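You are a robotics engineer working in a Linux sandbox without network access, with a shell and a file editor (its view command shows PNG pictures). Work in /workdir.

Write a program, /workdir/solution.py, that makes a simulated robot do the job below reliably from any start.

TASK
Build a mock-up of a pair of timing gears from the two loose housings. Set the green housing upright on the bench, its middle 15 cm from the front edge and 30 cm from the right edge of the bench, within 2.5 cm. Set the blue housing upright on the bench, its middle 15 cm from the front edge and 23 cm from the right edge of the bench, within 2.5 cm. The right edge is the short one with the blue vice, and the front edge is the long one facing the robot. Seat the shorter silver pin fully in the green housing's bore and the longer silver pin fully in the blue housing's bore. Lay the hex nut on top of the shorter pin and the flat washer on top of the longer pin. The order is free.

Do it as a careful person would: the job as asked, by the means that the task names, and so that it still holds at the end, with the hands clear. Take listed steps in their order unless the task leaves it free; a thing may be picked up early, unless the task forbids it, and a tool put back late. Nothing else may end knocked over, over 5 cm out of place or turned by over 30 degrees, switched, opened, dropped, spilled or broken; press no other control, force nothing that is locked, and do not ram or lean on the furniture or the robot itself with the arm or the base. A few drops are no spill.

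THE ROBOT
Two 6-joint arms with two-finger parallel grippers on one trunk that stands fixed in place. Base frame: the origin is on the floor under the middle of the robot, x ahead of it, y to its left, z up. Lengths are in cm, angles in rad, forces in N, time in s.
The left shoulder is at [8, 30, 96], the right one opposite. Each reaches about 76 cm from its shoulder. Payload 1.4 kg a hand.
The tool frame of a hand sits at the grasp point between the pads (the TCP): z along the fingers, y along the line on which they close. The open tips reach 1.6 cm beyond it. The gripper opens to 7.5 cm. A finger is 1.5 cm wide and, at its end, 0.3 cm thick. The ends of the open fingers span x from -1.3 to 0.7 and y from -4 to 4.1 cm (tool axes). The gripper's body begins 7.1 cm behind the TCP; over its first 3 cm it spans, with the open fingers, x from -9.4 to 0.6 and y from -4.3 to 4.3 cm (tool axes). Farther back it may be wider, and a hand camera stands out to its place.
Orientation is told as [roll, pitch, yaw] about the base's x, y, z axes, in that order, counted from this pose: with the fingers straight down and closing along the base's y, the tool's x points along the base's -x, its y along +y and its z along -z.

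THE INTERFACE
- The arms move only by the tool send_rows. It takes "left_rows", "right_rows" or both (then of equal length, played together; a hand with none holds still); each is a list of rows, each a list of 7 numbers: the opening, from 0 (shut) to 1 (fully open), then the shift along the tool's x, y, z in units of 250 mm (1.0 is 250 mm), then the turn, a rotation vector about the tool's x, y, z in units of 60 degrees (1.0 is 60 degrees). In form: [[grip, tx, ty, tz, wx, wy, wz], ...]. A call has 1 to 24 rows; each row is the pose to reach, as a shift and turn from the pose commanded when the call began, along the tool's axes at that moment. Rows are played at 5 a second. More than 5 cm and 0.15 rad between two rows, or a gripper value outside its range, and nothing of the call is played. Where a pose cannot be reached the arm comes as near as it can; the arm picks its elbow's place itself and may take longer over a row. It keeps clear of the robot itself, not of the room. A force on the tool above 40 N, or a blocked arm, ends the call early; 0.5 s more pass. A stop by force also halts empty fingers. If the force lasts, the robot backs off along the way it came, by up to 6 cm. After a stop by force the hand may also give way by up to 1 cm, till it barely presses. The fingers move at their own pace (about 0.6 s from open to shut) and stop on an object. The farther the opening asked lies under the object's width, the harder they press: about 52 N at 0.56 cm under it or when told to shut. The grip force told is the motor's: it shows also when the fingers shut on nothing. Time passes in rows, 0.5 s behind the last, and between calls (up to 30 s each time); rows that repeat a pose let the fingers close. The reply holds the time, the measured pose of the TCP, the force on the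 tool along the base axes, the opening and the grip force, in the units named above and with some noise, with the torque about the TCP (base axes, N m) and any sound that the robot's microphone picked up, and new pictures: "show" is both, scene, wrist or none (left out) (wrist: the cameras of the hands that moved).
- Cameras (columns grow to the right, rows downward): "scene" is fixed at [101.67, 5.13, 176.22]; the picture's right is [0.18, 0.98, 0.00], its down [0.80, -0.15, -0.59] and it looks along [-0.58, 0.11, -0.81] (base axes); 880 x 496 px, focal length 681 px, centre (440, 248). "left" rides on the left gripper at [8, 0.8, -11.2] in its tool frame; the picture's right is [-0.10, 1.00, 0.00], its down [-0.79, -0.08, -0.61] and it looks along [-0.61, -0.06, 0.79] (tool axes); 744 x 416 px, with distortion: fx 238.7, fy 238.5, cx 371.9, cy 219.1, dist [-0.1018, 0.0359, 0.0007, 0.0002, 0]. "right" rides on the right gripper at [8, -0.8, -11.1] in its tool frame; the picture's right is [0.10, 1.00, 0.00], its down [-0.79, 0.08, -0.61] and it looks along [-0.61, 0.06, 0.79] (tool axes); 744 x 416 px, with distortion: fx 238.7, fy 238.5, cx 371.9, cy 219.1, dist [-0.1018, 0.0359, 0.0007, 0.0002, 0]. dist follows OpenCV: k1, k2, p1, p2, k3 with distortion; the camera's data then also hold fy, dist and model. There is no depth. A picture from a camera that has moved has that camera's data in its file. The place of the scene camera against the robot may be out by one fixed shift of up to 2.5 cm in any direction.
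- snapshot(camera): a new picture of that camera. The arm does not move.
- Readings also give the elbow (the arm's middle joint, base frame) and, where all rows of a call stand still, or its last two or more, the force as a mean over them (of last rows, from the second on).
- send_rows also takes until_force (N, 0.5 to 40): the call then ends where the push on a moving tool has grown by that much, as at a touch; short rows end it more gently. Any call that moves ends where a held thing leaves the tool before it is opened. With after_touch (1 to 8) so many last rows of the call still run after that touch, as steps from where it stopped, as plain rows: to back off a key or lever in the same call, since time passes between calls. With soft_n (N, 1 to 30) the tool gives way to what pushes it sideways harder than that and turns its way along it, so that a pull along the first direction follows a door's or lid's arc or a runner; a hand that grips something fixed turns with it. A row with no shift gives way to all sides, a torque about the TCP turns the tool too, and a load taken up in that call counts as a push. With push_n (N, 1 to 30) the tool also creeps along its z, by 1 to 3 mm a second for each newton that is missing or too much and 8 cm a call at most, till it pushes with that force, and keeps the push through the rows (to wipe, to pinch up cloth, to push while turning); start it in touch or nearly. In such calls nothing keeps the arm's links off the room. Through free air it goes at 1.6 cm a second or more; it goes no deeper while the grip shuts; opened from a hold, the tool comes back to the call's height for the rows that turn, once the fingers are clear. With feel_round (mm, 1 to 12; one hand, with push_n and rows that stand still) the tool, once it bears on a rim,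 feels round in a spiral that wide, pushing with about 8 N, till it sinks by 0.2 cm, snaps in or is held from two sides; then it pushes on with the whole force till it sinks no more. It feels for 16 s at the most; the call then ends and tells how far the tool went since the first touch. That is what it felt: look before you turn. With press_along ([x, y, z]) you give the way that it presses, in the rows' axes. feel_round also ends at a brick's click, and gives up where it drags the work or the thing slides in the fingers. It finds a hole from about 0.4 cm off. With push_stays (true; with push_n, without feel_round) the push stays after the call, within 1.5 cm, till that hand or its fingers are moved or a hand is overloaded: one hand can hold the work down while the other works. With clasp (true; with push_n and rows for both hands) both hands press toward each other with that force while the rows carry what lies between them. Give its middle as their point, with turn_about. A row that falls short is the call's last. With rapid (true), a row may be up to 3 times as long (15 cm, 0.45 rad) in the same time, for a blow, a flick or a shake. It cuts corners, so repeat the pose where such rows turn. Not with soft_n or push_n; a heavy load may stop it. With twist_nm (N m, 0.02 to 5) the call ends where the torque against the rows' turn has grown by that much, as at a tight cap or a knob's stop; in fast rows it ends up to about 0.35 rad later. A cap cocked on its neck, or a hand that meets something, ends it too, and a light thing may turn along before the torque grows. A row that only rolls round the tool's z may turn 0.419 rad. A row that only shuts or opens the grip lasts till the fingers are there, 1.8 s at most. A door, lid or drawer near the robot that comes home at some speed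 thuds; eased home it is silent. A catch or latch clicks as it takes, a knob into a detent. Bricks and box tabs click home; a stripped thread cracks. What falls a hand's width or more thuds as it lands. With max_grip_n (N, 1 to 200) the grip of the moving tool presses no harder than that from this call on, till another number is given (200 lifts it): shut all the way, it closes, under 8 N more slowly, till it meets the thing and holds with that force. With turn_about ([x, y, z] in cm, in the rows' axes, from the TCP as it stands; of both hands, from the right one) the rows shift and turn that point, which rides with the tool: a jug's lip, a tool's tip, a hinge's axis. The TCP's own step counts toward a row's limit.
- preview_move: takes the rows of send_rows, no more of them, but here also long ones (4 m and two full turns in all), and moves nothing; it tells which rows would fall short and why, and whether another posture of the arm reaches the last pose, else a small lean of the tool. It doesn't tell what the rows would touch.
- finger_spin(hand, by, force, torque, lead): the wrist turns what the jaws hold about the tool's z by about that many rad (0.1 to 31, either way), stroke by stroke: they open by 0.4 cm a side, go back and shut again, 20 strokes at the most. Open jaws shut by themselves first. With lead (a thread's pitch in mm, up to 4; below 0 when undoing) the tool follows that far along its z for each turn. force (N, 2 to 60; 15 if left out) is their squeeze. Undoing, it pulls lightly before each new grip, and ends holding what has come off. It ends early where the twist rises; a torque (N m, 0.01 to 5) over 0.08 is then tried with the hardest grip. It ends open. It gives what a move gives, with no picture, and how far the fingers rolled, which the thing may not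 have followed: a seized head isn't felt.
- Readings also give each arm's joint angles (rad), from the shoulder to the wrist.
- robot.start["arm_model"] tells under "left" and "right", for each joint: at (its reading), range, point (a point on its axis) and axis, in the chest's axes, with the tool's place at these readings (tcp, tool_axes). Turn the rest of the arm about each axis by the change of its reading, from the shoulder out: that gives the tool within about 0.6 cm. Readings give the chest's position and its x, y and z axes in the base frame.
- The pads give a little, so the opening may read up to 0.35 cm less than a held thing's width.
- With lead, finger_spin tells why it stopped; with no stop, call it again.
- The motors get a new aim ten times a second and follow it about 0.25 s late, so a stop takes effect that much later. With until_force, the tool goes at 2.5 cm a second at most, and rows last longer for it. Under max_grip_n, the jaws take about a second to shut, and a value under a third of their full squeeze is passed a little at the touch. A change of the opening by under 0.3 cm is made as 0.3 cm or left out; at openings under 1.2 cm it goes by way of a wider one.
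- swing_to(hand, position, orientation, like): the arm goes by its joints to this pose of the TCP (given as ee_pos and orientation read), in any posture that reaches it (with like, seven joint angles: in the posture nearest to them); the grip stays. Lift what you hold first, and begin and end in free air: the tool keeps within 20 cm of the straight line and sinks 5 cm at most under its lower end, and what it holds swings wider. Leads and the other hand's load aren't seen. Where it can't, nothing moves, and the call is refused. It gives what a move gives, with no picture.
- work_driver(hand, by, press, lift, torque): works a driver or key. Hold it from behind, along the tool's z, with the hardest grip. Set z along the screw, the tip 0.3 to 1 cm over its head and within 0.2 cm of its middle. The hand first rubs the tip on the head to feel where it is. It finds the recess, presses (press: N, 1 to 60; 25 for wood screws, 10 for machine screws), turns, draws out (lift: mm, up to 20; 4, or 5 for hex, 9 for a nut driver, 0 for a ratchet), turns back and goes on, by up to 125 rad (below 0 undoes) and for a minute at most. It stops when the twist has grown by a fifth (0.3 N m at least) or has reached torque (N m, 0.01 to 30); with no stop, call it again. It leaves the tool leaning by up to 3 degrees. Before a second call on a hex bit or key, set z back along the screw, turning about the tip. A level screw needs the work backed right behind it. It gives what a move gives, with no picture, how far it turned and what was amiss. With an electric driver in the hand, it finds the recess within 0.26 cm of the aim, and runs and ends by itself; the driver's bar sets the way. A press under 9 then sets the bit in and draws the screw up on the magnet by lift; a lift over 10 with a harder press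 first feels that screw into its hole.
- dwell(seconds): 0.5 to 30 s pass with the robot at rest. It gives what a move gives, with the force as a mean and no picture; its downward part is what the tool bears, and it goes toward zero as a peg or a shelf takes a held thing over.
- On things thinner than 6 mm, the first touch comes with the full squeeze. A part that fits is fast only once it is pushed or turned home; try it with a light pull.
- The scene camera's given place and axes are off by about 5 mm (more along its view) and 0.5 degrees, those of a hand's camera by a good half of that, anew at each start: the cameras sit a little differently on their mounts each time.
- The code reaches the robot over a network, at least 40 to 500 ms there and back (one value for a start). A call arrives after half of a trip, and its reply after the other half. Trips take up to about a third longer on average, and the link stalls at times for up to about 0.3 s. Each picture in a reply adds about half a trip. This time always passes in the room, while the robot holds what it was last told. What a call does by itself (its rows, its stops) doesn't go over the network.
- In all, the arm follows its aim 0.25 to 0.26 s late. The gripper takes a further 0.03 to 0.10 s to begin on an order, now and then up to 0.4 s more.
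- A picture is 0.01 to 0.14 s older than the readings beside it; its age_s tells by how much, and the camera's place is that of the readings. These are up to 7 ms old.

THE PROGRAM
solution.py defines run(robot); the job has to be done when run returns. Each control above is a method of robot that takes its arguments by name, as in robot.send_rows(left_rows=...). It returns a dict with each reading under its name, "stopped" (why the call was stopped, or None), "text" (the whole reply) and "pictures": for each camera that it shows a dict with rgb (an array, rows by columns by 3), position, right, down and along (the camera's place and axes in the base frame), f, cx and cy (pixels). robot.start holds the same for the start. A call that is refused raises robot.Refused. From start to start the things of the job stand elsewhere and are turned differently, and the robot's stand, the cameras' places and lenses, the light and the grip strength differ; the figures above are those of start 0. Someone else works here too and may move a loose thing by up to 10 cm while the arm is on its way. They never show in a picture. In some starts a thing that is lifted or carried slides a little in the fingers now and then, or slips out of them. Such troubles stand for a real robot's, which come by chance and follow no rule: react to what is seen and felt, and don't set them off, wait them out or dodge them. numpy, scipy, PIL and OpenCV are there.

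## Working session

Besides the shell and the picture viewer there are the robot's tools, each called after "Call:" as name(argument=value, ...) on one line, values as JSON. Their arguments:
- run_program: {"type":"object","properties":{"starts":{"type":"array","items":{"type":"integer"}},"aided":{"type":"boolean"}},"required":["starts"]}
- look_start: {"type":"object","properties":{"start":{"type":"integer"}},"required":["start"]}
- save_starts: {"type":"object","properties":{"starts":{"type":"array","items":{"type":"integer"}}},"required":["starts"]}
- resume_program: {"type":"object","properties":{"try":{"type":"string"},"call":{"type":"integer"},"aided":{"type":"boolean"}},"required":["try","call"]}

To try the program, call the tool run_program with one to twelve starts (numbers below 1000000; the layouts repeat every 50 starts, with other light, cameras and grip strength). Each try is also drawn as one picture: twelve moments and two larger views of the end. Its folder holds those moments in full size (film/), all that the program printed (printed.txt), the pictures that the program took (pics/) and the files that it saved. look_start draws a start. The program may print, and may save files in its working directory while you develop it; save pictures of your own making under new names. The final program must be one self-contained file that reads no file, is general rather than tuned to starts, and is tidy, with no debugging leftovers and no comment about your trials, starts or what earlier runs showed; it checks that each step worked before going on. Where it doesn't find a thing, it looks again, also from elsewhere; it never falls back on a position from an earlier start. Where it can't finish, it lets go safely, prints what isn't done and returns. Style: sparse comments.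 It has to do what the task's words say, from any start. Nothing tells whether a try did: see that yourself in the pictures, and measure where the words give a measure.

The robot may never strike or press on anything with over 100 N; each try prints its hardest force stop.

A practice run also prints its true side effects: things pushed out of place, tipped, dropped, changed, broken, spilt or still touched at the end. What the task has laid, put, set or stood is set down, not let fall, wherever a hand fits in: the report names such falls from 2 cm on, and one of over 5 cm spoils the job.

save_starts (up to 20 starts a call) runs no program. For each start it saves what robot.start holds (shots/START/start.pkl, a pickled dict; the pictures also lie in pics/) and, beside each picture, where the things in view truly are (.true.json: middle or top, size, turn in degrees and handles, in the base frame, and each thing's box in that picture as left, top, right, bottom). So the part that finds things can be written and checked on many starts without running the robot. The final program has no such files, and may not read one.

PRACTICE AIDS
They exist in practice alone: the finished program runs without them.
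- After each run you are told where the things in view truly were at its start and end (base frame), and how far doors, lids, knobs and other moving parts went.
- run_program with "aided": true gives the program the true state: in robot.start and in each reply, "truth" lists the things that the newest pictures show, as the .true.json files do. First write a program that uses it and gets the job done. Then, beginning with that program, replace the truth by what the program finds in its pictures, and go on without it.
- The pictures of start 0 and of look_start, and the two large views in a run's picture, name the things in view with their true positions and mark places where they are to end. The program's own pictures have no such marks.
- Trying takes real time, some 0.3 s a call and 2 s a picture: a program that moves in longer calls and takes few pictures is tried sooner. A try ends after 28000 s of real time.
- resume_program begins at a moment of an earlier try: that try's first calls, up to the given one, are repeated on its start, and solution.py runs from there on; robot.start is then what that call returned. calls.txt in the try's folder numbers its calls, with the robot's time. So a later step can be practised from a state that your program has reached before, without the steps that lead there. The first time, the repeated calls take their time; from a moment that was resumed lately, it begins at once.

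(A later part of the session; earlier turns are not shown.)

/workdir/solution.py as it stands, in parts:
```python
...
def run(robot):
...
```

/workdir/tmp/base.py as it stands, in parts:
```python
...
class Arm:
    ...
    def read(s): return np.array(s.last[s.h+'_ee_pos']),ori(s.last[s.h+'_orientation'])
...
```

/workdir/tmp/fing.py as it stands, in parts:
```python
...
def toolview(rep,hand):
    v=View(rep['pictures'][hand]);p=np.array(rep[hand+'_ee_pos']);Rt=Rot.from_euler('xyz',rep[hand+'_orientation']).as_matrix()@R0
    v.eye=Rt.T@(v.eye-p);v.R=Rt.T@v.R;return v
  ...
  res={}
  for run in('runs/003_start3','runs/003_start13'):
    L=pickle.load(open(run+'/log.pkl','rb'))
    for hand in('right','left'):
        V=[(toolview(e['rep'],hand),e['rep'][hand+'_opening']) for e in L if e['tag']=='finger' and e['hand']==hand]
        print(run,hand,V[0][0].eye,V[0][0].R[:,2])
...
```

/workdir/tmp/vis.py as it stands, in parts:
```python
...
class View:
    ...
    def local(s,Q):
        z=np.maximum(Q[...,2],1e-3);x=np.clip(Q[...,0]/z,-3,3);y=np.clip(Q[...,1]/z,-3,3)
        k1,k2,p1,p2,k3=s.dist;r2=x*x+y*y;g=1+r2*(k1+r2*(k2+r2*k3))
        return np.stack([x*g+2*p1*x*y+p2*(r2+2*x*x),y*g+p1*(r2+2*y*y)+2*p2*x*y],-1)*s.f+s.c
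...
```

View /workdir/tmp/a.png

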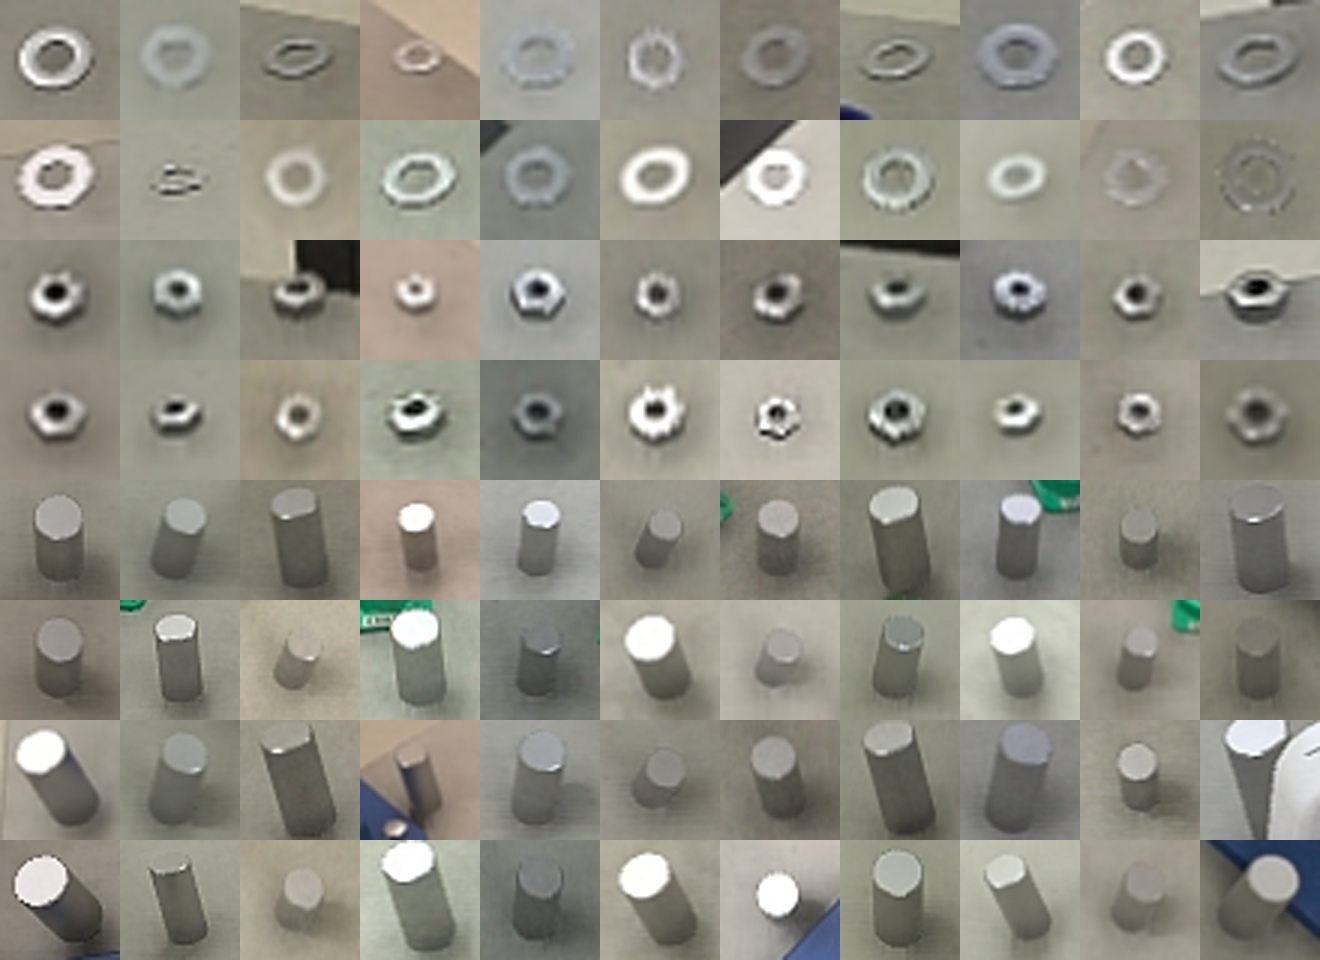

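```bash
cd /workdir; mkdir -p src; cat > src/a_head.py <<'E'
"""Sets two housings on the bench, seats a pin in each and tops the pins with a nut and a washer.

Lengths are in cm. One Kalman filter holds the places of the parts and of the bench's edges together
with the errors of the cameras and arms; every picture refines it by fitting the parts' outlines.
"""
import cv2
import numpy as np
from scipy.spatial.transform import Rotation

BENCH = 82.0
UP = np.array([0.0, 0.0, 1.0])
FINGERS_DOWN = np.diag([-1.0, 1.0, -1.0])
JOINTS = [0, 1, 3, 4, 5, 6]

# Radius where it is gripped, and height.
SIZE = {"green": (2.0, 2.0), "blue": (1.8, 2.3), "short": (1.25, 4.8), "long": (1.25, 5.7),
        "pin": (1.25, 5.25), "nut": (0.86, 0.8), "washer": (1.2, 0.25)}
HOUSINGS = ("green", "blue")
PINS = ("short", "long", "pin")
BORE = 1.39
FLANGE = (2.9, 2.4, 0.4)
FROM_EDGES = {"green": (15.0, 30.0), "blue": (15.0, 23.0)}
GOES_ON = {"short": "green", "long": "blue", "nut": "short", "washer": "long"}


def rot(v):
    return cv2.Rodrigues(np.array(v, float))[0]


def rotvec(R):
    return Rotation.from_matrix(R).as_rotvec()


def norm(v):
    return np.linalg.norm(v, axis=-1)


def unit(v):
    return v / (norm(v)[..., None] + 1e-12)


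def wrap(angle, period=2 * np.pi):
    return (angle + period / 2) % period - period / 2


def grid(xs, ys):
    return np.stack(np.meshgrid(xs, ys, indexing="ij"), -1).reshape(-1, 2)


def on_bench(xy):
    xy = np.asarray(xy, float)[..., :2]
    return np.concatenate([xy, np.full(xy.shape[:-1] + (1,), BENCH)], -1)
E
cat > src/b_view.py <<'E'


# ---------------------------------------------------------------- pictures

def sample(image, uv):
    flat = uv.reshape(-1, 2).astype(np.float32)
    count = len(flat)
    flat = np.pad(flat, ((0, 512 - count % 512), (0, 0))).reshape(-1, 512, 2)
    out = cv2.remap(image, flat, None, cv2.INTER_LINEAR, borderMode=cv2.BORDER_REPLICATE)
    return out.reshape(-1, *image.shape[2:])[:count].reshape(*uv.shape[:-1], *image.shape[2:])


def blur(image, sigma):
    return cv2.GaussianBlur(image, (0, 0), sigma)


def normals(uv):
    t = unit(np.gradient(uv, axis=-2))
    return np.stack([t[..., 1], -t[..., 0]], -1)


class View:
    """A picture with its lens, its pose (eye, axes) and a field of edge directions."""

    def __init__(self, picture):
        self.eye = np.array(picture["position"], float)
        told = np.array([picture["right"], picture["down"], picture["along"]]).T
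        self.axes = Rotation.from_matrix(told).as_matrix()
        self.focal = np.array([picture["f"], picture.get("fy", picture["f"])])
        self.centre = np.array([picture["cx"], picture["cy"]]) - 0.5
        self.dist = np.array(picture.get("dist", np.zeros(5)), float)
        self.rgb = blur(picture["rgb"].astype(np.float32), 0.6)
        self.hidden = np.ones(self.rgb.shape[:2], np.float32)
        self.hidden[3:-3, 3:-3] = 0
        log = np.log(self.rgb + 25)
        gx, gy = (cv2.Sobel(log, cv2.CV_32F, dx, 1 - dx, ksize=3, scale=1 / 8) for dx in (1, 0))
        xx, yy, xy = (blur((a * b).mean(2), 0.7) for a, b in ((gx, gx), (gy, gy), (gx, gy)))
        self.noise = float(np.sqrt(np.percentile(xx + yy, 30)))
        floor = (2.2 * self.noise) ** 2 + 0.006 ** 2
        self.field = np.dstack([xx - yy, 2 * xy, xx + yy]) / (xx + yy + floor)[..., None]

    def lens(self, local):
        z = np.maximum(local[..., 2], 1e-3)
        x, y = np.clip(local[..., 0] / z, -3, 3), np.clip(local[..., 1] / z, -3, 3)
        k1, k2, p1, p2, k3 = self.dist
        r2 = x * x + y * y
        gain = 1 + r2 * (k1 + r2 * (k2 + r2 * k3))
        u = x * gain + 2 * p1 * x * y + p2 * (r2 + 2 * x * x)
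        v = y * gain + p1 * (r2 + 2 * y * y) + 2 * p2 * x * y
        return np.stack([u, v], -1) * self.focal + self.centre

    def project(self, points):
        return self.lens((points - self.eye) @ self.axes)

    def shows(self, uv):
        return sample(self.hidden, uv) < 0.5

    def agreement(self, uv, n):
        """Per piece of outline: 1 where the picture has an edge along it, -1 across it, else 0."""
        f = sample(self.field, uv)
        return (f[..., 0] * (n[..., 0] ** 2 - n[..., 1] ** 2) + f[..., 1] * 2 * n[..., 0] * n[..., 1]).mean(-1)

    def snap(self, uv, reach):
        """Moves each piece of outline onto the nearest edge; gives it with its normals and contrast."""
        n = normals(uv)
        t = np.arange(-reach - 0.75, reach + 0.76, 0.25)
        profile = sample(self.rgb, uv[:, :, None] + t[:, None] * n[:, :, None]).mean(1)
        slope = np.sqrt(((profile[:, 4:] - profile[:, :-4]) ** 2).mean(-1))
        t = t[3:-3]
        before, here, after = slope[:, :-2], slope[:, 1:-1], slope[:, 2:]
        peaks = here * ((here >= before) & (here >= after))
        best = np.argmax(peaks * np.exp(-(t / reach) ** 2), 1)
        at = np.arange(len(uv)), best
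        bend = np.minimum(before[at] - 2 * here[at] + after[at], -1e-9)
        offset = t[best] + 0.125 * np.clip((before[at] - after[at]) / bend, -1, 1)
        return uv + offset[:, None, None] * n, n, peaks[at] / (profile.mean((1, 2)) + 25)


# ---------------------------------------------------------------- outlines (pieces of 4 points)

def arc(radius, z, start, end, pieces):
    a = (start + (end - start) * (np.arange(4 * pieces) + 0.5) / (4 * pieces)).reshape(pieces, 4)
    return np.stack([radius * np.cos(a), radius * np.sin(a), np.full_like(a, z)], -1)


def ring(radius, z, pieces):
    return arc(radius, z, 0, 2 * np.pi, pieces)


def line(p, q, pieces):
    t = ((np.arange(4 * pieces) + 0.5) / (4 * pieces)).reshape(pieces, 4, 1)
    return np.array(p) * (1 - t) + np.array(q) * t


def blocked(eye, points, radius, z0, z1):
    """Whether an upright cylinder round the origin stands between the eye and the points."""
    d = points - eye
    rise = np.where(np.abs(d[..., 2]) < 1e-6, 1e-6, d[..., 2])
    ta, tb = (z0 - eye[2]) / rise, (z1 - eye[2]) / rise
    lo, hi = np.maximum(np.minimum(ta, tb), 0), np.minimum(np.maximum(ta, tb), 1)
    nearest = np.clip(-(d[..., :2] @ eye[:2]) / ((d[..., :2] ** 2).sum(-1) + 1e-9), lo, hi)
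    return (lo < hi) & (norm(eye[:2] + nearest[..., None] * d[..., :2]) < radius)


def flange_outline(kind, eye):
    a, b, top = FLANGE
    corners = np.array([[a, -b], [a, b], [-a, b], [-a, -b], [a, -b]])
    out = []
    for i, (p, q) in enumerate(zip(corners, corners[1:])):
        along = unit(q - p)
        p, q = p + 0.8 * along, q - 0.8 * along
        if kind == "blue":
            p, q = p + 1.3 * along * (i == 0), q - 1.4 * along * (i == 3)
        z = 0.0 if (eye[:2] - p) @ [along[1], -along[0]] > 0 else top
        out.append(line([*p, z], [*q, z], 3))
    out = np.vstack(out)
    radius, height = SIZE[kind]
    return out[~blocked(eye, out, radius + 0.15, 0, height + 0.15).any(1)]


def outline(kind, eye, flange=True):
    """The edges of a part seen from eye, both in the part's frame (origin in the middle of its foot)."""
    radius, height = SIZE[kind]
    if kind == "washer":
        return np.vstack([ring(radius, height, 10), ring(0.65, height, 6)])
    if kind == "nut":
        return np.vstack([ring(radius, height - 0.05, 6), ring(0.42, height, 6)])
    facing = np.arctan2(eye[1], eye[0])
    half = np.arccos(min(radius / (norm(eye[:2]) + 1e-9), 1))

    def flanks(z0, z1, pieces):
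        feet = [radius * np.array([np.cos(a), np.sin(a)]) for a in (facing + half, facing - half)]
        return [line([*foot, z0], [*foot, z1], pieces) for foot in feet if half > 0.7]

    if kind in HOUSINGS:
        back = arc(radius, height - 0.05, facing + half, facing - half + 2 * np.pi, 5)
        out = [ring(BORE, height, 12), back] + flanks(0.9, height - 0.1, 1)
        return np.vstack(out + ([flange_outline(kind, eye)] if flange else []))
    out = flanks(0.8 if kind == "pin" else 0.2, height - 0.2, 4)
    for z, face_seen, pieces in ((height, eye[2] > height + 1, 10), (0.0, eye[2] < -1, 10)):
        if face_seen:
            out.append(ring(radius - 0.03, z, pieces))
        elif half > 0.7 and kind != "pin":
            out.append(arc(radius - 0.02, z, facing - half, facing + half, 5))
    return np.vstack(out or [ring(radius, height, 10)])
E
cat > src/c_find.py <<'E'


# ---------------------------------------------------------------- searching a picture

def bench_edge(view, axis, inside, span, reach):
    """The first long straight edge met when going down this axis from a value inside the bench."""
    at = np.arange(inside, inside - reach, -0.1)
    along = np.arange(*span, 0.25)
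    best = None
    for turn in np.radians(np.arange(-3, 3.1, 0.5)):
        xy = np.empty((len(at), len(along), 2))
        xy[..., axis] = at[:, None] + turn * (along - along.mean())
        xy[..., 1 - axis] = along
        uv = view.project(on_bench(xy))
        log = cv2.blur(np.log(sample(view.rgb, uv) + 25), (7, 1))
        step = np.sqrt(((log[4:] - log[:-4]) ** 2).mean(-1))
        seen = view.shows(uv[2:-2])
        share = ((step / (step + 0.04)) ** 2 * seen).sum(1) / np.maximum(seen.sum(1), len(along) / 2)
        if best is None or share.max() > best.max():
            best = share
    return at[2:-2], best


def tint(view, kind):
    r, g, b = np.moveaxis(view.rgb + 10, -1, 0)
    if kind == "green":
        return ((g > 1.35 * r) & (b > 1.15 * r) & (g > 1.05 * b)).astype(np.float32)
    return ((b > 1.3 * g) & (b > 1.3 * r) & (g < 1.2 * r)).astype(np.float32)


def likeness(view, kind, spots, R):
    """How well the part, turned by R and with its foot at each of the nearby spots, fits the picture."""
    radius, height = SIZE[kind]
    eye = (view.eye - spots.mean(0)) @ R

    def place(points):
        return view.project(spots.reshape(-1, *[1] * (points.ndim - 1), 3) + points @ R.T)

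    uv = place(outline(kind, eye, flange=False))
    seen = view.shows(uv[:, :, 1])
    agree = view.agreement(uv, normals(uv[len(uv) // 2]))
    score = (agree * seen).sum(1) / np.maximum(seen.sum(1), 0.7 * seen.shape[1])
    if kind in HOUSINGS:
        colour = tint(view, kind)
        body = sample(colour, place(np.vstack([ring(radius - 0.2, height, 4), ring(2.2, 0.4, 4)]))).mean((1, 2))
        around = sample(colour, place(ring(5.0, 0.5, 6))).mean((1, 2))
        return 0.5 * score + 0.7 * body - around
    if kind in PINS:
        return score - 0.15 * sample(view.field[..., 2], place(ring(0.3, height, 1))).mean((1, 2))
    busy = sample(view.field[..., 2], place(ring(radius + 1.1, 0.3, 5))).mean((1, 2))
    middle = sample(view.rgb, place(ring(0.08, height, 1))).mean((1, 2, 3))
    face = sample(view.rgb, place(ring(0.7 * radius + 0.05, height, 3))).mean((1, 2, 3))
    if kind == "nut":
        return score - 0.4 * busy + np.clip(np.log(face / middle), -0.4, 0.4) - 0.3
    around = np.median(sample(view.rgb, place(ring(radius + 0.9, 0, 3))).mean(-1), axis=(1, 2))
    return score - 0.4 * busy - np.clip(np.abs(np.log(middle / around)) - 0.15, 0, 0.5)


def scan(view, kind, low, high):
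    """Scores of the upright part at the spots of a grid on the bench."""
    step = 0.4 if kind in HOUSINGS else 0.25
    tile = grid(np.arange(0, 6, step), np.arange(0, 6, step))
    spots, scores = [np.zeros((0, 3))], [np.zeros(0)]
    for corner in grid(np.arange(low[0], high[0], 6), np.arange(low[1], high[1], 6)):
        some = on_bench((corner + tile)[(corner + tile <= high).all(1)])
        some = some[view.shows(view.project(some + UP * SIZE[kind][1] / 2))]
        if len(some):
            spots.append(some)
            scores.append(likeness(view, kind, some, np.eye(3)))
    return np.vstack(spots), np.concatenate(scores)
E
cat > tmp/t_det.py <<'E'
import pickle,json,sys,time
exec(''.join(open(f'src/{n}.py').read() for n in('a_head','b_view','c_find')))
np.set_printoptions(precision=2,suppress=True,linewidth=200)
NAMES={'spare bearing housing':'green','chipped bearing housing':'blue','short aluminium pin':'short','aluminium pin':'long','nut':'nut','washer':'washer'}
S=[s+k for k in(0,50,100) for s in range(20)]
def load(s):
    st=pickle.load(open(f'shots/{s}/start.pkl','rb'));tr=json.load(open(f'shots/{s%50}/pics/000_scene.true.json'))['things']
    T={NAMES[t['name']]:on_bench(t['centre']) for t in tr if t['name'] in NAMES}
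    b=[t for t in tr if 'bench' in t['name']][0]['top'];return st,T,np.array([b[0]-14,b[1]-60])
if __name__=='__main__':
  out={}
  for s in S:
    st,T,c=load(s);v=View(st['pictures']['scene']);t0=time.time()
    off=None;row={}
    for k in('green','blue','short','long','nut','washer'):
        P,sc=scan(v,k,c-2,c+[34,70])
        if off is None: off=P[np.argmax(sc)]-T[k]
        d=norm(P-T[k]-off);oth=np.min([norm(P-T[o]-off)-(3.5 if o in HOUSINGS else 1.5) for o in T if o!=k],0)
        i=np.argmax(np.where(d<1.5,sc,-9));j=np.argmax(np.where((d>3)&(oth>0),sc,-9));l=np.argmax(np.where((d>3)&(oth<=0),sc,-9))
        row[k]=(sc[i],sc[j],sc[l],*(P[j]-on_bench(c))[:2])
    out[s]=row
  print(time.time()-t0)
  for k in row:
    A=np.array([out[s][k] for s in S]);print(k,'true',np.percentile(A[:,0],[0,5,20,50]),'false',np.percentile(A[:,1],[50,80,95,100]),'others',np.percentile(A[:,2],[50,100]))
    for s,a in zip(S,A):
        if a[0]<a[1]+.08: print('   ',s,a)
E
python3 tmp/t_det.py
```

```text
2.319662570953369
green true [0.96 1.03 1.06 1.07] false [0.29 0.34 0.38 0.53] others [0.4  0.44]
blue true [0.69 0.87 0.97 1.05] false [0.33 0.45 0.56 0.61] others [0.42 0.45]
short true [0.47 0.51 0.63 0.74] false [0.45 0.54 0.61 0.78] others [0.67 0.81]
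    17 [ 0.68  0.69  0.77 17.25 15.25]
    61 [ 0.47  0.42  0.55 33.    9.5 ]
    64 [ 0.65  0.78  0.74 17.5  10.25]
    106 [ 0.57  0.52  0.68 31.25 -0.75]
    117 [ 0.48  0.55  0.7  32.   -0.75]
    119 [ 0.51  0.48  0.71 21.25  8.5 ]
long true [0.38 0.54 0.62 0.73] false [0.4  0.46 0.52 0.59] others [0.66 0.83]
    6 [ 0.64  0.59  0.76 16.75 38.5 ]
    9 [ 0.45  0.44  0.72 21.75 51.25]
    68 [ 0.38  0.37  0.75 25.   55.25]
    113 [ 0.45  0.39  0.54 16.25 45.  ]
nut true [0.29 0.36 0.43 0.49] false [0.31 0.4  0.45 0.59] others [0.43 0.78]
    6 [ 0.29  0.49  0.31 29.25 52.25]
    8 [ 0.44  0.44  0.31 27.5  52.25]
    9 [ 0.39  0.45  0.13 27.75 51.  ]
    11 [0.58 0.59 0.39 0.25 1.75]
    15 [ 0.37  0.46  0.29 30.5  51.  ]
    51 [ 0.48  0.41  0.13 27.75 51.25]
    65 [ 0.46  0.41  0.37 27.25 51.  ]
    68 [ 0.44  0.4   0.48 30.   52.75]
    100 [ 0.37  0.32  0.49 30.25 51.5 ]
    102 [ 0.35  0.33  0.27 30.5  51.25]
    103 [ 0.49  0.44  0.43 30.   52.25]
    111 [ 0.39  0.31  0.43 30.5  52.5 ]
washer true [0.25 0.31 0.44 0.67] false [0.48 0.54 0.61 0.64] others [0.31 0.44]
    3 [ 0.56  0.64  0.44 30.   52.5 ]
    6 [ 0.33  0.45  0.08 29.25 52.5 ]
    8 [ 0.61  0.63  0.3  27.25 52.5 ]
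    9 [ 0.37  0.57  0.39 27.75 51.  ]
    10 [ 0.37  0.45  0.38 27.75 53.  ]
    13 [ 0.6   0.56  0.34 28.5  53.75]
    15 [ 0.38  0.45  0.13 30.5  51.25]
    51 [ 0.46  0.53  0.21 28.   51.5 ]
    52 [ 0.25  0.34  0.27 31.   53.25]
    53 [ 0.58  0.51  0.36 27.25 52.75]
    56 [ 0.44  0.44  0.18 29.75 51.25]
    57 [ 0.32  0.46  0.4  28.25 53.  ]
    60 [ 0.26  0.45  0.25 30.5  51.5 ]
    65 [ 0.42  0.6   0.2  27.25 51.25]
    67 [ 0.48  0.56  0.31 28.25 53.25]
    101 [ 0.27  0.43  0.3  29.25 52.5 ]
    102 [ 0.43  0.47  0.14 30.25 51.25]
    106 [ 0.64  0.62  0.2  29.5  51.75]
    108 [ 0.35  0.36  0.31 31.75 51.75]
    111 [ 0.65  0.59  0.34 30.5  52.5 ]
    113 [ 0.55  0.49  0.19 25.75 53.5 ]
    116 [ 0.46  0.49  0.3  29.75 52.75]
    118 [ 0.31  0.46  0.26 31.5  51.25]
```

```bash
cd /workdir; cat > tmp/t_fing.py <<'E'
exec(open('tmp/t_det.py').read().split("if __name__")[0])
from scipy.optimize import least_squares
def toolview(rep,hand):
    v=View(rep['pictures'][hand]);p=np.array(rep[hand+'_ee_pos']);Rt=Rotation.from_euler('xyz',rep[hand+'_orientation']).as_matrix()@FINGERS_DOWN
    v.eye=Rt.T@(v.eye-p);v.axes=Rt.T@v.axes;v.w=rep[hand+'_opening'];return v
V=[]
for s in S:
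    st=pickle.load(open(f'shots/{s}/start.pkl','rb'))
    for h in('left','right'): V.append(toolview(st,h))
print(np.mean([v.eye for v in V[::2]],0),np.std([v.eye for v in V[::2]],0),np.ptp([v.focal[0] for v in V]),np.min([v.focal[0] for v in V]))
def model(m,w):
    pts=np.array([[.7,m[3],-3.4],[.7,m[2],-1.4],[.7,m[1],.3],[.7,m[0],1.5]]);inn=np.array([[m[4],0,1.6],[m[5],0,1.2],[m[6],0,.5],[m[7],0,-.3]])
    o=[line(a,b,1) for a,b in zip(pts,pts[1:])]+[line([m[8],.18,1.6],[m[8],.04,1.6],1)]+[line(a,b,1) for a,b in zip(inn,inn[1:])]
    o=np.vstack(o)+[0,w/2,0];return np.vstack([o,o*[1,-1,1]])
m=np.array([.22,.47,.8,1.6,0,-.5,-1.05,-2.2,.65])
def pr(v,x,P): return v.lens((P-v.eye-x[3:])@(rot(x[:3])@v.axes))
PR=np.array([.005]*3+[.3]*3)
X=[]
for v in V:
    uv=v.project(model(m,v.w));n=normals(uv);d=grid(np.arange(-14,15.),np.arange(-14,15.))
    lum=np.log(v.rgb.mean(2)+25);out=n*np.r_[[1]*7,[-1]*7][:,None,None]
    sc=np.clip(sample(lum,uv+d[:,None,None]+2*out)-sample(lum,uv+d[:,None,None]-2*out),-.5,.5).mean((1,2))
    if np.abs(sc.min())>sc.max(): sc=-sc
    d=d[np.argmax(sc)]
    X.append(least_squares(lambda x:np.r_[((pr(v,x,model(m,v.w))-uv-d).mean((0,1))),x/PR],np.zeros(6)).x)
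for it in range(6):
    E=[]
    for i,v in enumerate(V):
        u,n,g=v.snap(pr(v,X[i],model(m,v.w)),4 if it<2 else 2);w=g/(g+.05);E.append((u,n,w))
        X[i]=least_squares(lambda x:np.r_[((pr(v,x,model(m,v.w))-u)*n).sum(-1).mean(-1)*w/.3,x/PR],X[i],loss='soft_l1').x
    mean=np.median(X,0);X=[x-mean for x in X]
    f=lambda m:np.concatenate([((pr(v,x,model(m,v.w))-u)*n).sum(-1).mean(-1)*w/.3 for v,x,(u,n,w) in zip(V,X,E)])
    r=least_squares(f,m,loss='cauchy');m=r.x
    print(m,'mean',mean,'sd',np.std(X,0),np.median(abs(r.fun))*.3)
print(np.median(abs(r.fun.reshape(-1,14)),0)*.3, np.percentile(np.median(abs(r.fun.reshape(-1,14)),1)*.3,[50,90,100]))
for run in('runs/003_start3','runs/003_start13'):
    L=pickle.load(open(run+'/log.pkl','rb'))
    for hand in('right','left'):
        for e in [e for e in L if e['tag']=='finger' and e['hand']==hand]:
            v=toolview(e['rep'],hand);x=X[S.index(int(run.split('start')[1]))*2+(hand=='right')]
            for it in range(2):
                u,n,g=v.snap(pr(v,x,model(m,v.w)),2);w=g/(g+.05);res=((pr(v,x,model(m,v.w))-u)*n).sum(-1).mean(-1)
                if it==0 and v.w<2: print(hand,v.w,x[3:],res)
E
python3 tmp/t_fing.py
```

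```text
[  8.     0.79 -11.15] [0.05 0.04 0.01] 0.0 238.7
[-2.4   2.94 -1.73  3.96  5.16 -6.73  3.93 -7.92  0.54] mean [-0.    0.01  0.    0.03 -0.01 -0.1 ] sd [0.   0.   0.   0.22 0.21 0.25] 0.14281288348430987
[ -4.76   5.26  -4.18   6.51   2.33  -7.54  10.76 -31.65   0.53] mean [-0.   -0.    0.    0.21  0.01 -0.33] sd [0.   0.   0.   0.25 0.24 0.35] 0.20543220418926267
[ -6.4    6.28  -4.84   6.9    2.45  -4.38   7.36 -27.55   0.51] mean [ 0.    0.   -0.   -0.01  0.01  0.04] sd [0.   0.   0.   0.25 0.23 0.35] 0.07659770449491687
[ -4.05   5.92  -5.63   8.46   0.69   0.12   7.24 -30.35   0.56] mean [-0.    0.   -0.   -0.04  0.01 -0.03] sd [0.   0.   0.   0.26 0.25 0.38] 0.0989477781137915
[  2.61  -0.64   0.91   1.58  -7.03   6.88  -1.09 -25.07   0.52] mean [-0.    0.    0.    0.02 -0.01  0.02] sd [0.   0.   0.   0.26 0.24 0.37] 0.09280146000711005
[  0.28   1.85  -1.53   3.87 -11.89  11.47  -8.06 -19.42   0.51] mean [-0.   -0.   -0.    0.06 -0.02 -0.06] sd [0.   0.   0.   0.28 0.25 0.4 ] 0.1006947874316712
[0.1  0.11 0.15 0.12 0.04 0.07 0.1  0.13 0.15 0.1  0.14 0.09 0.09 0.08] [0.1  0.16 0.21]
right 1.51 [-0.03 -0.02 -0.15] [-0.06  0.87 -1.81 -0.67 -0.19  1.87 -0.66 -0.42 -1.62  0.33  0.18  1.93 -1.25 -1.53]
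left 1.51 [-0.02 -0.09  0.28] [ 1.2   1.07  1.08  0.88  1.84 -1.51 -0.82 -0.22 -1.11  1.19 -0.49 -0.7   0.27  0.56]
right 1.5 [ 0.15  0.15 -0.48] [ 1.02 -0.53  0.61  0.47 -1.47  0.05 -0.48  0.1   1.07 -0.29 -0.17  0.93  1.01 -0.93]
left 1.5 [-0.11 -0.05  0.12] [ 0.3   0.24 -1.01 -0.07 -0.44 -0.26  2.12  0.38 -1.29 -0.45  0.16 -0.04  0.24 -1.28]
```

```bash
cd /workdir; python3 - <<'E'
s=open('tmp/t_fing.py').read()
s=s.replace("o=[line(a,b,1) for a,b in zip(pts,pts[1:])]","o=[line(a,b,2) for a,b in zip(pts,pts[1:])]").replace("[line(a,b,1) for a,b in zip(inn,inn[1:])]","[line(a,b,2) for a,b in zip(inn,inn[1:])]")
s=s.replace("np.r_[[1]*7,[-1]*7]","np.r_[[1]*13,[-1]*13]").replace("reshape(-1,14)","reshape(-1,26)")
s=s.replace("r=least_squares(f,m,loss='cauchy');m=r.x","r=least_squares(f,m,loss='cauchy',bounds=(m0-.5,m0+.5));m=r.x").replace("def pr(","m0=m.copy()\ndef pr(")
open('tmp/t_fing.py','w').write(s)
E
python3 tmp/t_fing.py | cut -c1-220
```

```text
[  8.     0.79 -11.15] [0.05 0.04 0.01] 0.0 238.7
[ 0.17  0.38  0.71  1.56 -0.12 -0.79 -1.39 -1.95  0.53] mean [-0.    0.01  0.    0.02 -0.01 -0.14] sd [0.   0.   0.   0.21 0.21 0.26] 0.15281285669043063
[ 0.17  0.39  0.71  1.57 -0.15 -0.82 -1.38 -2.04  0.54] mean [-0.   -0.   -0.    0.01 -0.01 -0.02] sd [0.   0.   0.   0.24 0.21 0.27] 0.11026692629569397
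[ 0.17  0.39  0.71  1.57 -0.19 -0.82 -1.39 -2.04  0.54] mean [-0.    0.    0.    0.   -0.   -0.01] sd [0.   0.   0.   0.25 0.21 0.28] 0.10717629323077861
[ 0.17  0.39  0.71  1.57 -0.21 -0.81 -1.39 -2.04  0.54] mean [-0.    0.    0.   -0.   -0.01 -0.01] sd [0.   0.   0.   0.25 0.21 0.29] 0.10557479309499625
[ 0.17  0.39  0.71  1.57 -0.24 -0.81 -1.4  -2.05  0.54] mean [-0.    0.    0.    0.   -0.   -0.01] sd [0.   0.   0.   0.25 0.21 0.29] 0.11319274468724363
[ 0.17  0.39  0.71  1.57 -0.26 -0.82 -1.4  -2.05  0.54] mean [-0.   -0.    0.    0.   -0.   -0.01] sd [0.   0.   0.   0.25 0.21 0.29] 0.10973785147090004
[0.06 0.11 0.07 0.07 0.09 0.07 0.13 0.15 0.18 0.15 0.1  0.16 0.11 0.07 0.08 0.09 0.08 0.11 0.11 0.14 0.2  0.14 0.2  0.12 0.14 0.14] [0.11 0.15 0.19]
right 1.51 [-0.2   0.04  0.28] [ 1.68  1.67  1.82  1.36  1.89  1.32 -0.45 -1.5  -1.95 -1.43 -1.19 -1.42 -1.91  0.88  0.73  0.74  0.83  0.41  0.44  0.08 -0.79 -1.02 -0.62 -0.4  -0.96 -0.7 ]
left 1.51 [ 0.44 -0.13 -0.57] [ 1.58  1.52  1.55  1.47  1.47  1.3   0.41 -0.99 -0.78 -0.88 -0.67 -0.88 -0.59 -0.06 -0.24 -0.17 -0.08 -0.31 -0.37 -0.18 -0.44 -0.28  0.13 -0.13 -0.69 -0.37]
right 1.5 [ 0.01  0.14 -0.1 ] [ 1.12  1.14  1.1   1.04  1.24  0.93  0.43 -0.9  -0.25 -0.48 -0.73 -1.14 -1.06 -0.53 -0.56 -0.57 -0.71 -0.55 -0.66 -0.06 -0.09 -0.47 -0.7   0.23 -0.21 -0.54]
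left 1.5 [-0.26 -0.12  0.34] [ 0.02  0.32  0.23  0.53  0.51  0.28 -0.27  0.22  0.45  0.37  0.45  0.3   0.69 -1.42 -0.92 -1.11 -0.81 -1.05 -0.92 -0.18  0.23  0.54  0.92  0.48  0.02  0.35]
```

```bash
cd /workdir; cat > tmp/t_fing2.py <<'E'
src=open('tmp/t_fing.py').read()
exec(src.split("def model")[0])
L=pickle.load(open('runs/003_start3/log.pkl','rb'))
vv=[toolview(e['rep'],'right') for e in L if e['hand']=='right' and e['rep']['pictures']]
print('within run',np.std([v.eye for v in vv],0),np.degrees(np.std([rotvec(v.axes@vv[0].axes.T) for v in vv],0)))
G=[[v] for v in V]
for run in('runs/003_start3','runs/003_start13'):
    L=pickle.load(open(run+'/log.pkl','rb'))
    for hand in('right','left'):
        g=[toolview(e['rep'],hand) for e in L if e['tag']=='finger' and e['hand']==hand]
        for v in g: v.eye=g[0].eye;v.axes=g[0].axes
        G.append(g)
def model(m,w):
    pts=np.array([[m[9],m[3],-3.4],[m[9],m[2],-1.4],[m[9],m[1],.3],[m[9],m[0],1.5]]);inn=np.array([[m[4],m[10],1.6],[m[5],m[10],1.2],[m[6],m[10],.5],[m[7],m[10],-.3]])
    o=[line(a,b,2) for a,b in zip(pts,pts[1:])]+[line([m[8],.18,1.6],[m[8],.04,1.6],1)]+[line(a,b,2) for a,b in zip(inn,inn[1:])]
    o=np.vstack(o)+[0,w/2,0];return np.vstack([o,o*[1,-1,1]])
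m=np.array([0.2,0.42,0.75,1.6,-0.26,-0.82,-1.4,-2.05,0.54,.62,0.02]);m0=m.copy()
def pr(v,x,P): return v.lens((P-v.eye-x[3:])@(rot(x[:3])@v.axes))
PR=np.array([.005]*3+[.3]*3)
X=[]
for v in [g[0] for g in G]:
    uv=v.project(model(m,v.w));n=normals(uv);d=grid(np.arange(-14,15.),np.arange(-14,15.))
    lum=np.log(v.rgb.mean(2)+25);out=n*np.r_[[1]*13,[-1]*13][:,None,None]
    sc=np.clip(sample(lum,uv+d[:,None,None]+2*out)-sample(lum,uv+d[:,None,None]-2*out),-.5,.5).mean((1,2))
    sg=np.abs(sc.min())>sc.max()
    d=d[np.argmax(-sc if sg else sc)]
    X.append(least_squares(lambda x:np.r_[((pr(v,x,model(m,v.w))-uv-d).mean((0,1))),x/PR],np.zeros(6)).x)
print('flip',sg)
def res(g,x,m,E): return np.concatenate([((pr(v,x,model(m,v.w))-u)*n).sum(-1).mean(-1)*c/(c+.05)/.3 for v,(u,n,c) in zip(g,E)])
for it in range(14):
    EE=[]
    for i,g in enumerate(G):
        E=[v.snap(pr(v,X[i],model(m,v.w)),4 if it<2 else 2) for v in g];EE.append(E)
        X[i]=least_squares(lambda x:np.r_[res(g,x,m,E),x/PR],X[i],loss='soft_l1').x
    mean=np.mean(X,0);X=[x-mean for x in X]
    f=lambda m:np.concatenate([res(g,x,m,E)*(3 if len(g)>1 else 1) for g,x,E in zip(G,X,EE)])
    r=least_squares(f,m,loss='soft_l1',bounds=(m0-.5,m0+.5));m=r.x
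print(m,'mean',mean,'sd',np.std(X,0),np.median(abs(r.fun))*.3)
for g,x,E in list(zip(G,X,EE))[-4:]: print(x[3:],(res(g,x,m,E)*.3).reshape(4,2,13)[[0,3]][:,:,[2,6,9]].ravel())
E
python3 tmp/t_fing2.py | cut -c1-220
```

```text
[  8.     0.79 -11.15] [0.05 0.04 0.01] 0.0 238.7
within run [0.03 0.03 0.02] [0.04 0.03 0.03]
flip True
[ 0.26  0.46  0.8   1.68 -0.49 -0.86 -1.49 -2.1   0.54  0.62  0.02] mean [-0.    0.    0.    0.   -0.02 -0.01] sd [0.   0.   0.   0.26 0.21 0.29] 0.14907016070293433
[-0.2  -0.04  0.3 ] [-0.18  0.31 -0.19  0.32 -0.12 -0.08 -0.01 -0.01 -0.04  0.27 -0.26  0.2 ]
[ 0.45 -0.14 -0.57] [-0.15  0.21  0.07  0.29  0.05 -0.2   0.14  0.18 -0.18  0.3   0.08  0.18]
[-0.04  0.15 -0.1 ] [-0.02 -0.35 -0.31  0.35  0.37  0.19  0.02  0.37  0.08  0.09  0.02 -0.53]
[-0.26 -0.04  0.35] [-0.1  -0.03  0.16  0.28  0.59  0.18  0.08 -0.05  0.06  0.06 -0.37  0.14]
```

```bash
cd /workdir
cat > tmp/t_edge.py <<'E'
exec(open('tmp/t_det.py').read().split("if __name__")[0])
def edge_profile(view, axis, at, span, turn=0):
    along = np.arange(*span, 0.25)
    xy = np.empty((len(at), len(along), 2))
    xy[..., axis] = at[:, None] + turn * (along - along.mean())
    xy[..., 1 - axis] = along
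    uv = view.project(on_bench(xy))
    log = cv2.blur(np.log(sample(view.rgb, uv) + 25), (13, 1))
    step = np.sqrt(((np.roll(log,2,0) - np.roll(log,-2,0)) ** 2).mean(-1));step[:2]=0;step[-2:]=0
    seen = view.shows(uv)
    return (step**2/(step**2+.03**2) * seen).sum(1) / np.maximum(seen.sum(1), len(along) / 2)
im=np.zeros((60*12,1200,3),np.uint8)
for n,s in enumerate(S):
    st,T,c=load(s);v=View(st['pictures']['scene'])
    off=[]
    for k in HOUSINGS:
        P,sc=scan(v,k,T[k][:2]-5,T[k][:2]+5);off.append(P[np.argmax(sc)]-T[k])
    c=c+(off[1]+(off[1]-off[0])*.3)[:2]
    for ax,span in((0,(c[1]+5,c[1]+65)),(1,(c[0]+2,c[0]+24))):
        at=c[ax]+np.arange(10,-5,-.1)
        p=np.max([edge_profile(v,ax,at,span,t) for t in np.radians(np.arange(-2,2.1,.5))],0)
        im[n*12:n*12+11,ax*600:ax*600+600]=cv2.applyColorMap((np.repeat(p,4)[None]*255).astype(np.uint8),cv2.COLORMAP_JET)
    cv2.putText(im,str(s),(0,n*12+10),0,.4,(255,255,255))
im[::3,[400,1000]]=255
cv2.imwrite('tmp/a.png',im)
E
python3 tmp/t_edge.py
```

```text
(no output)
```

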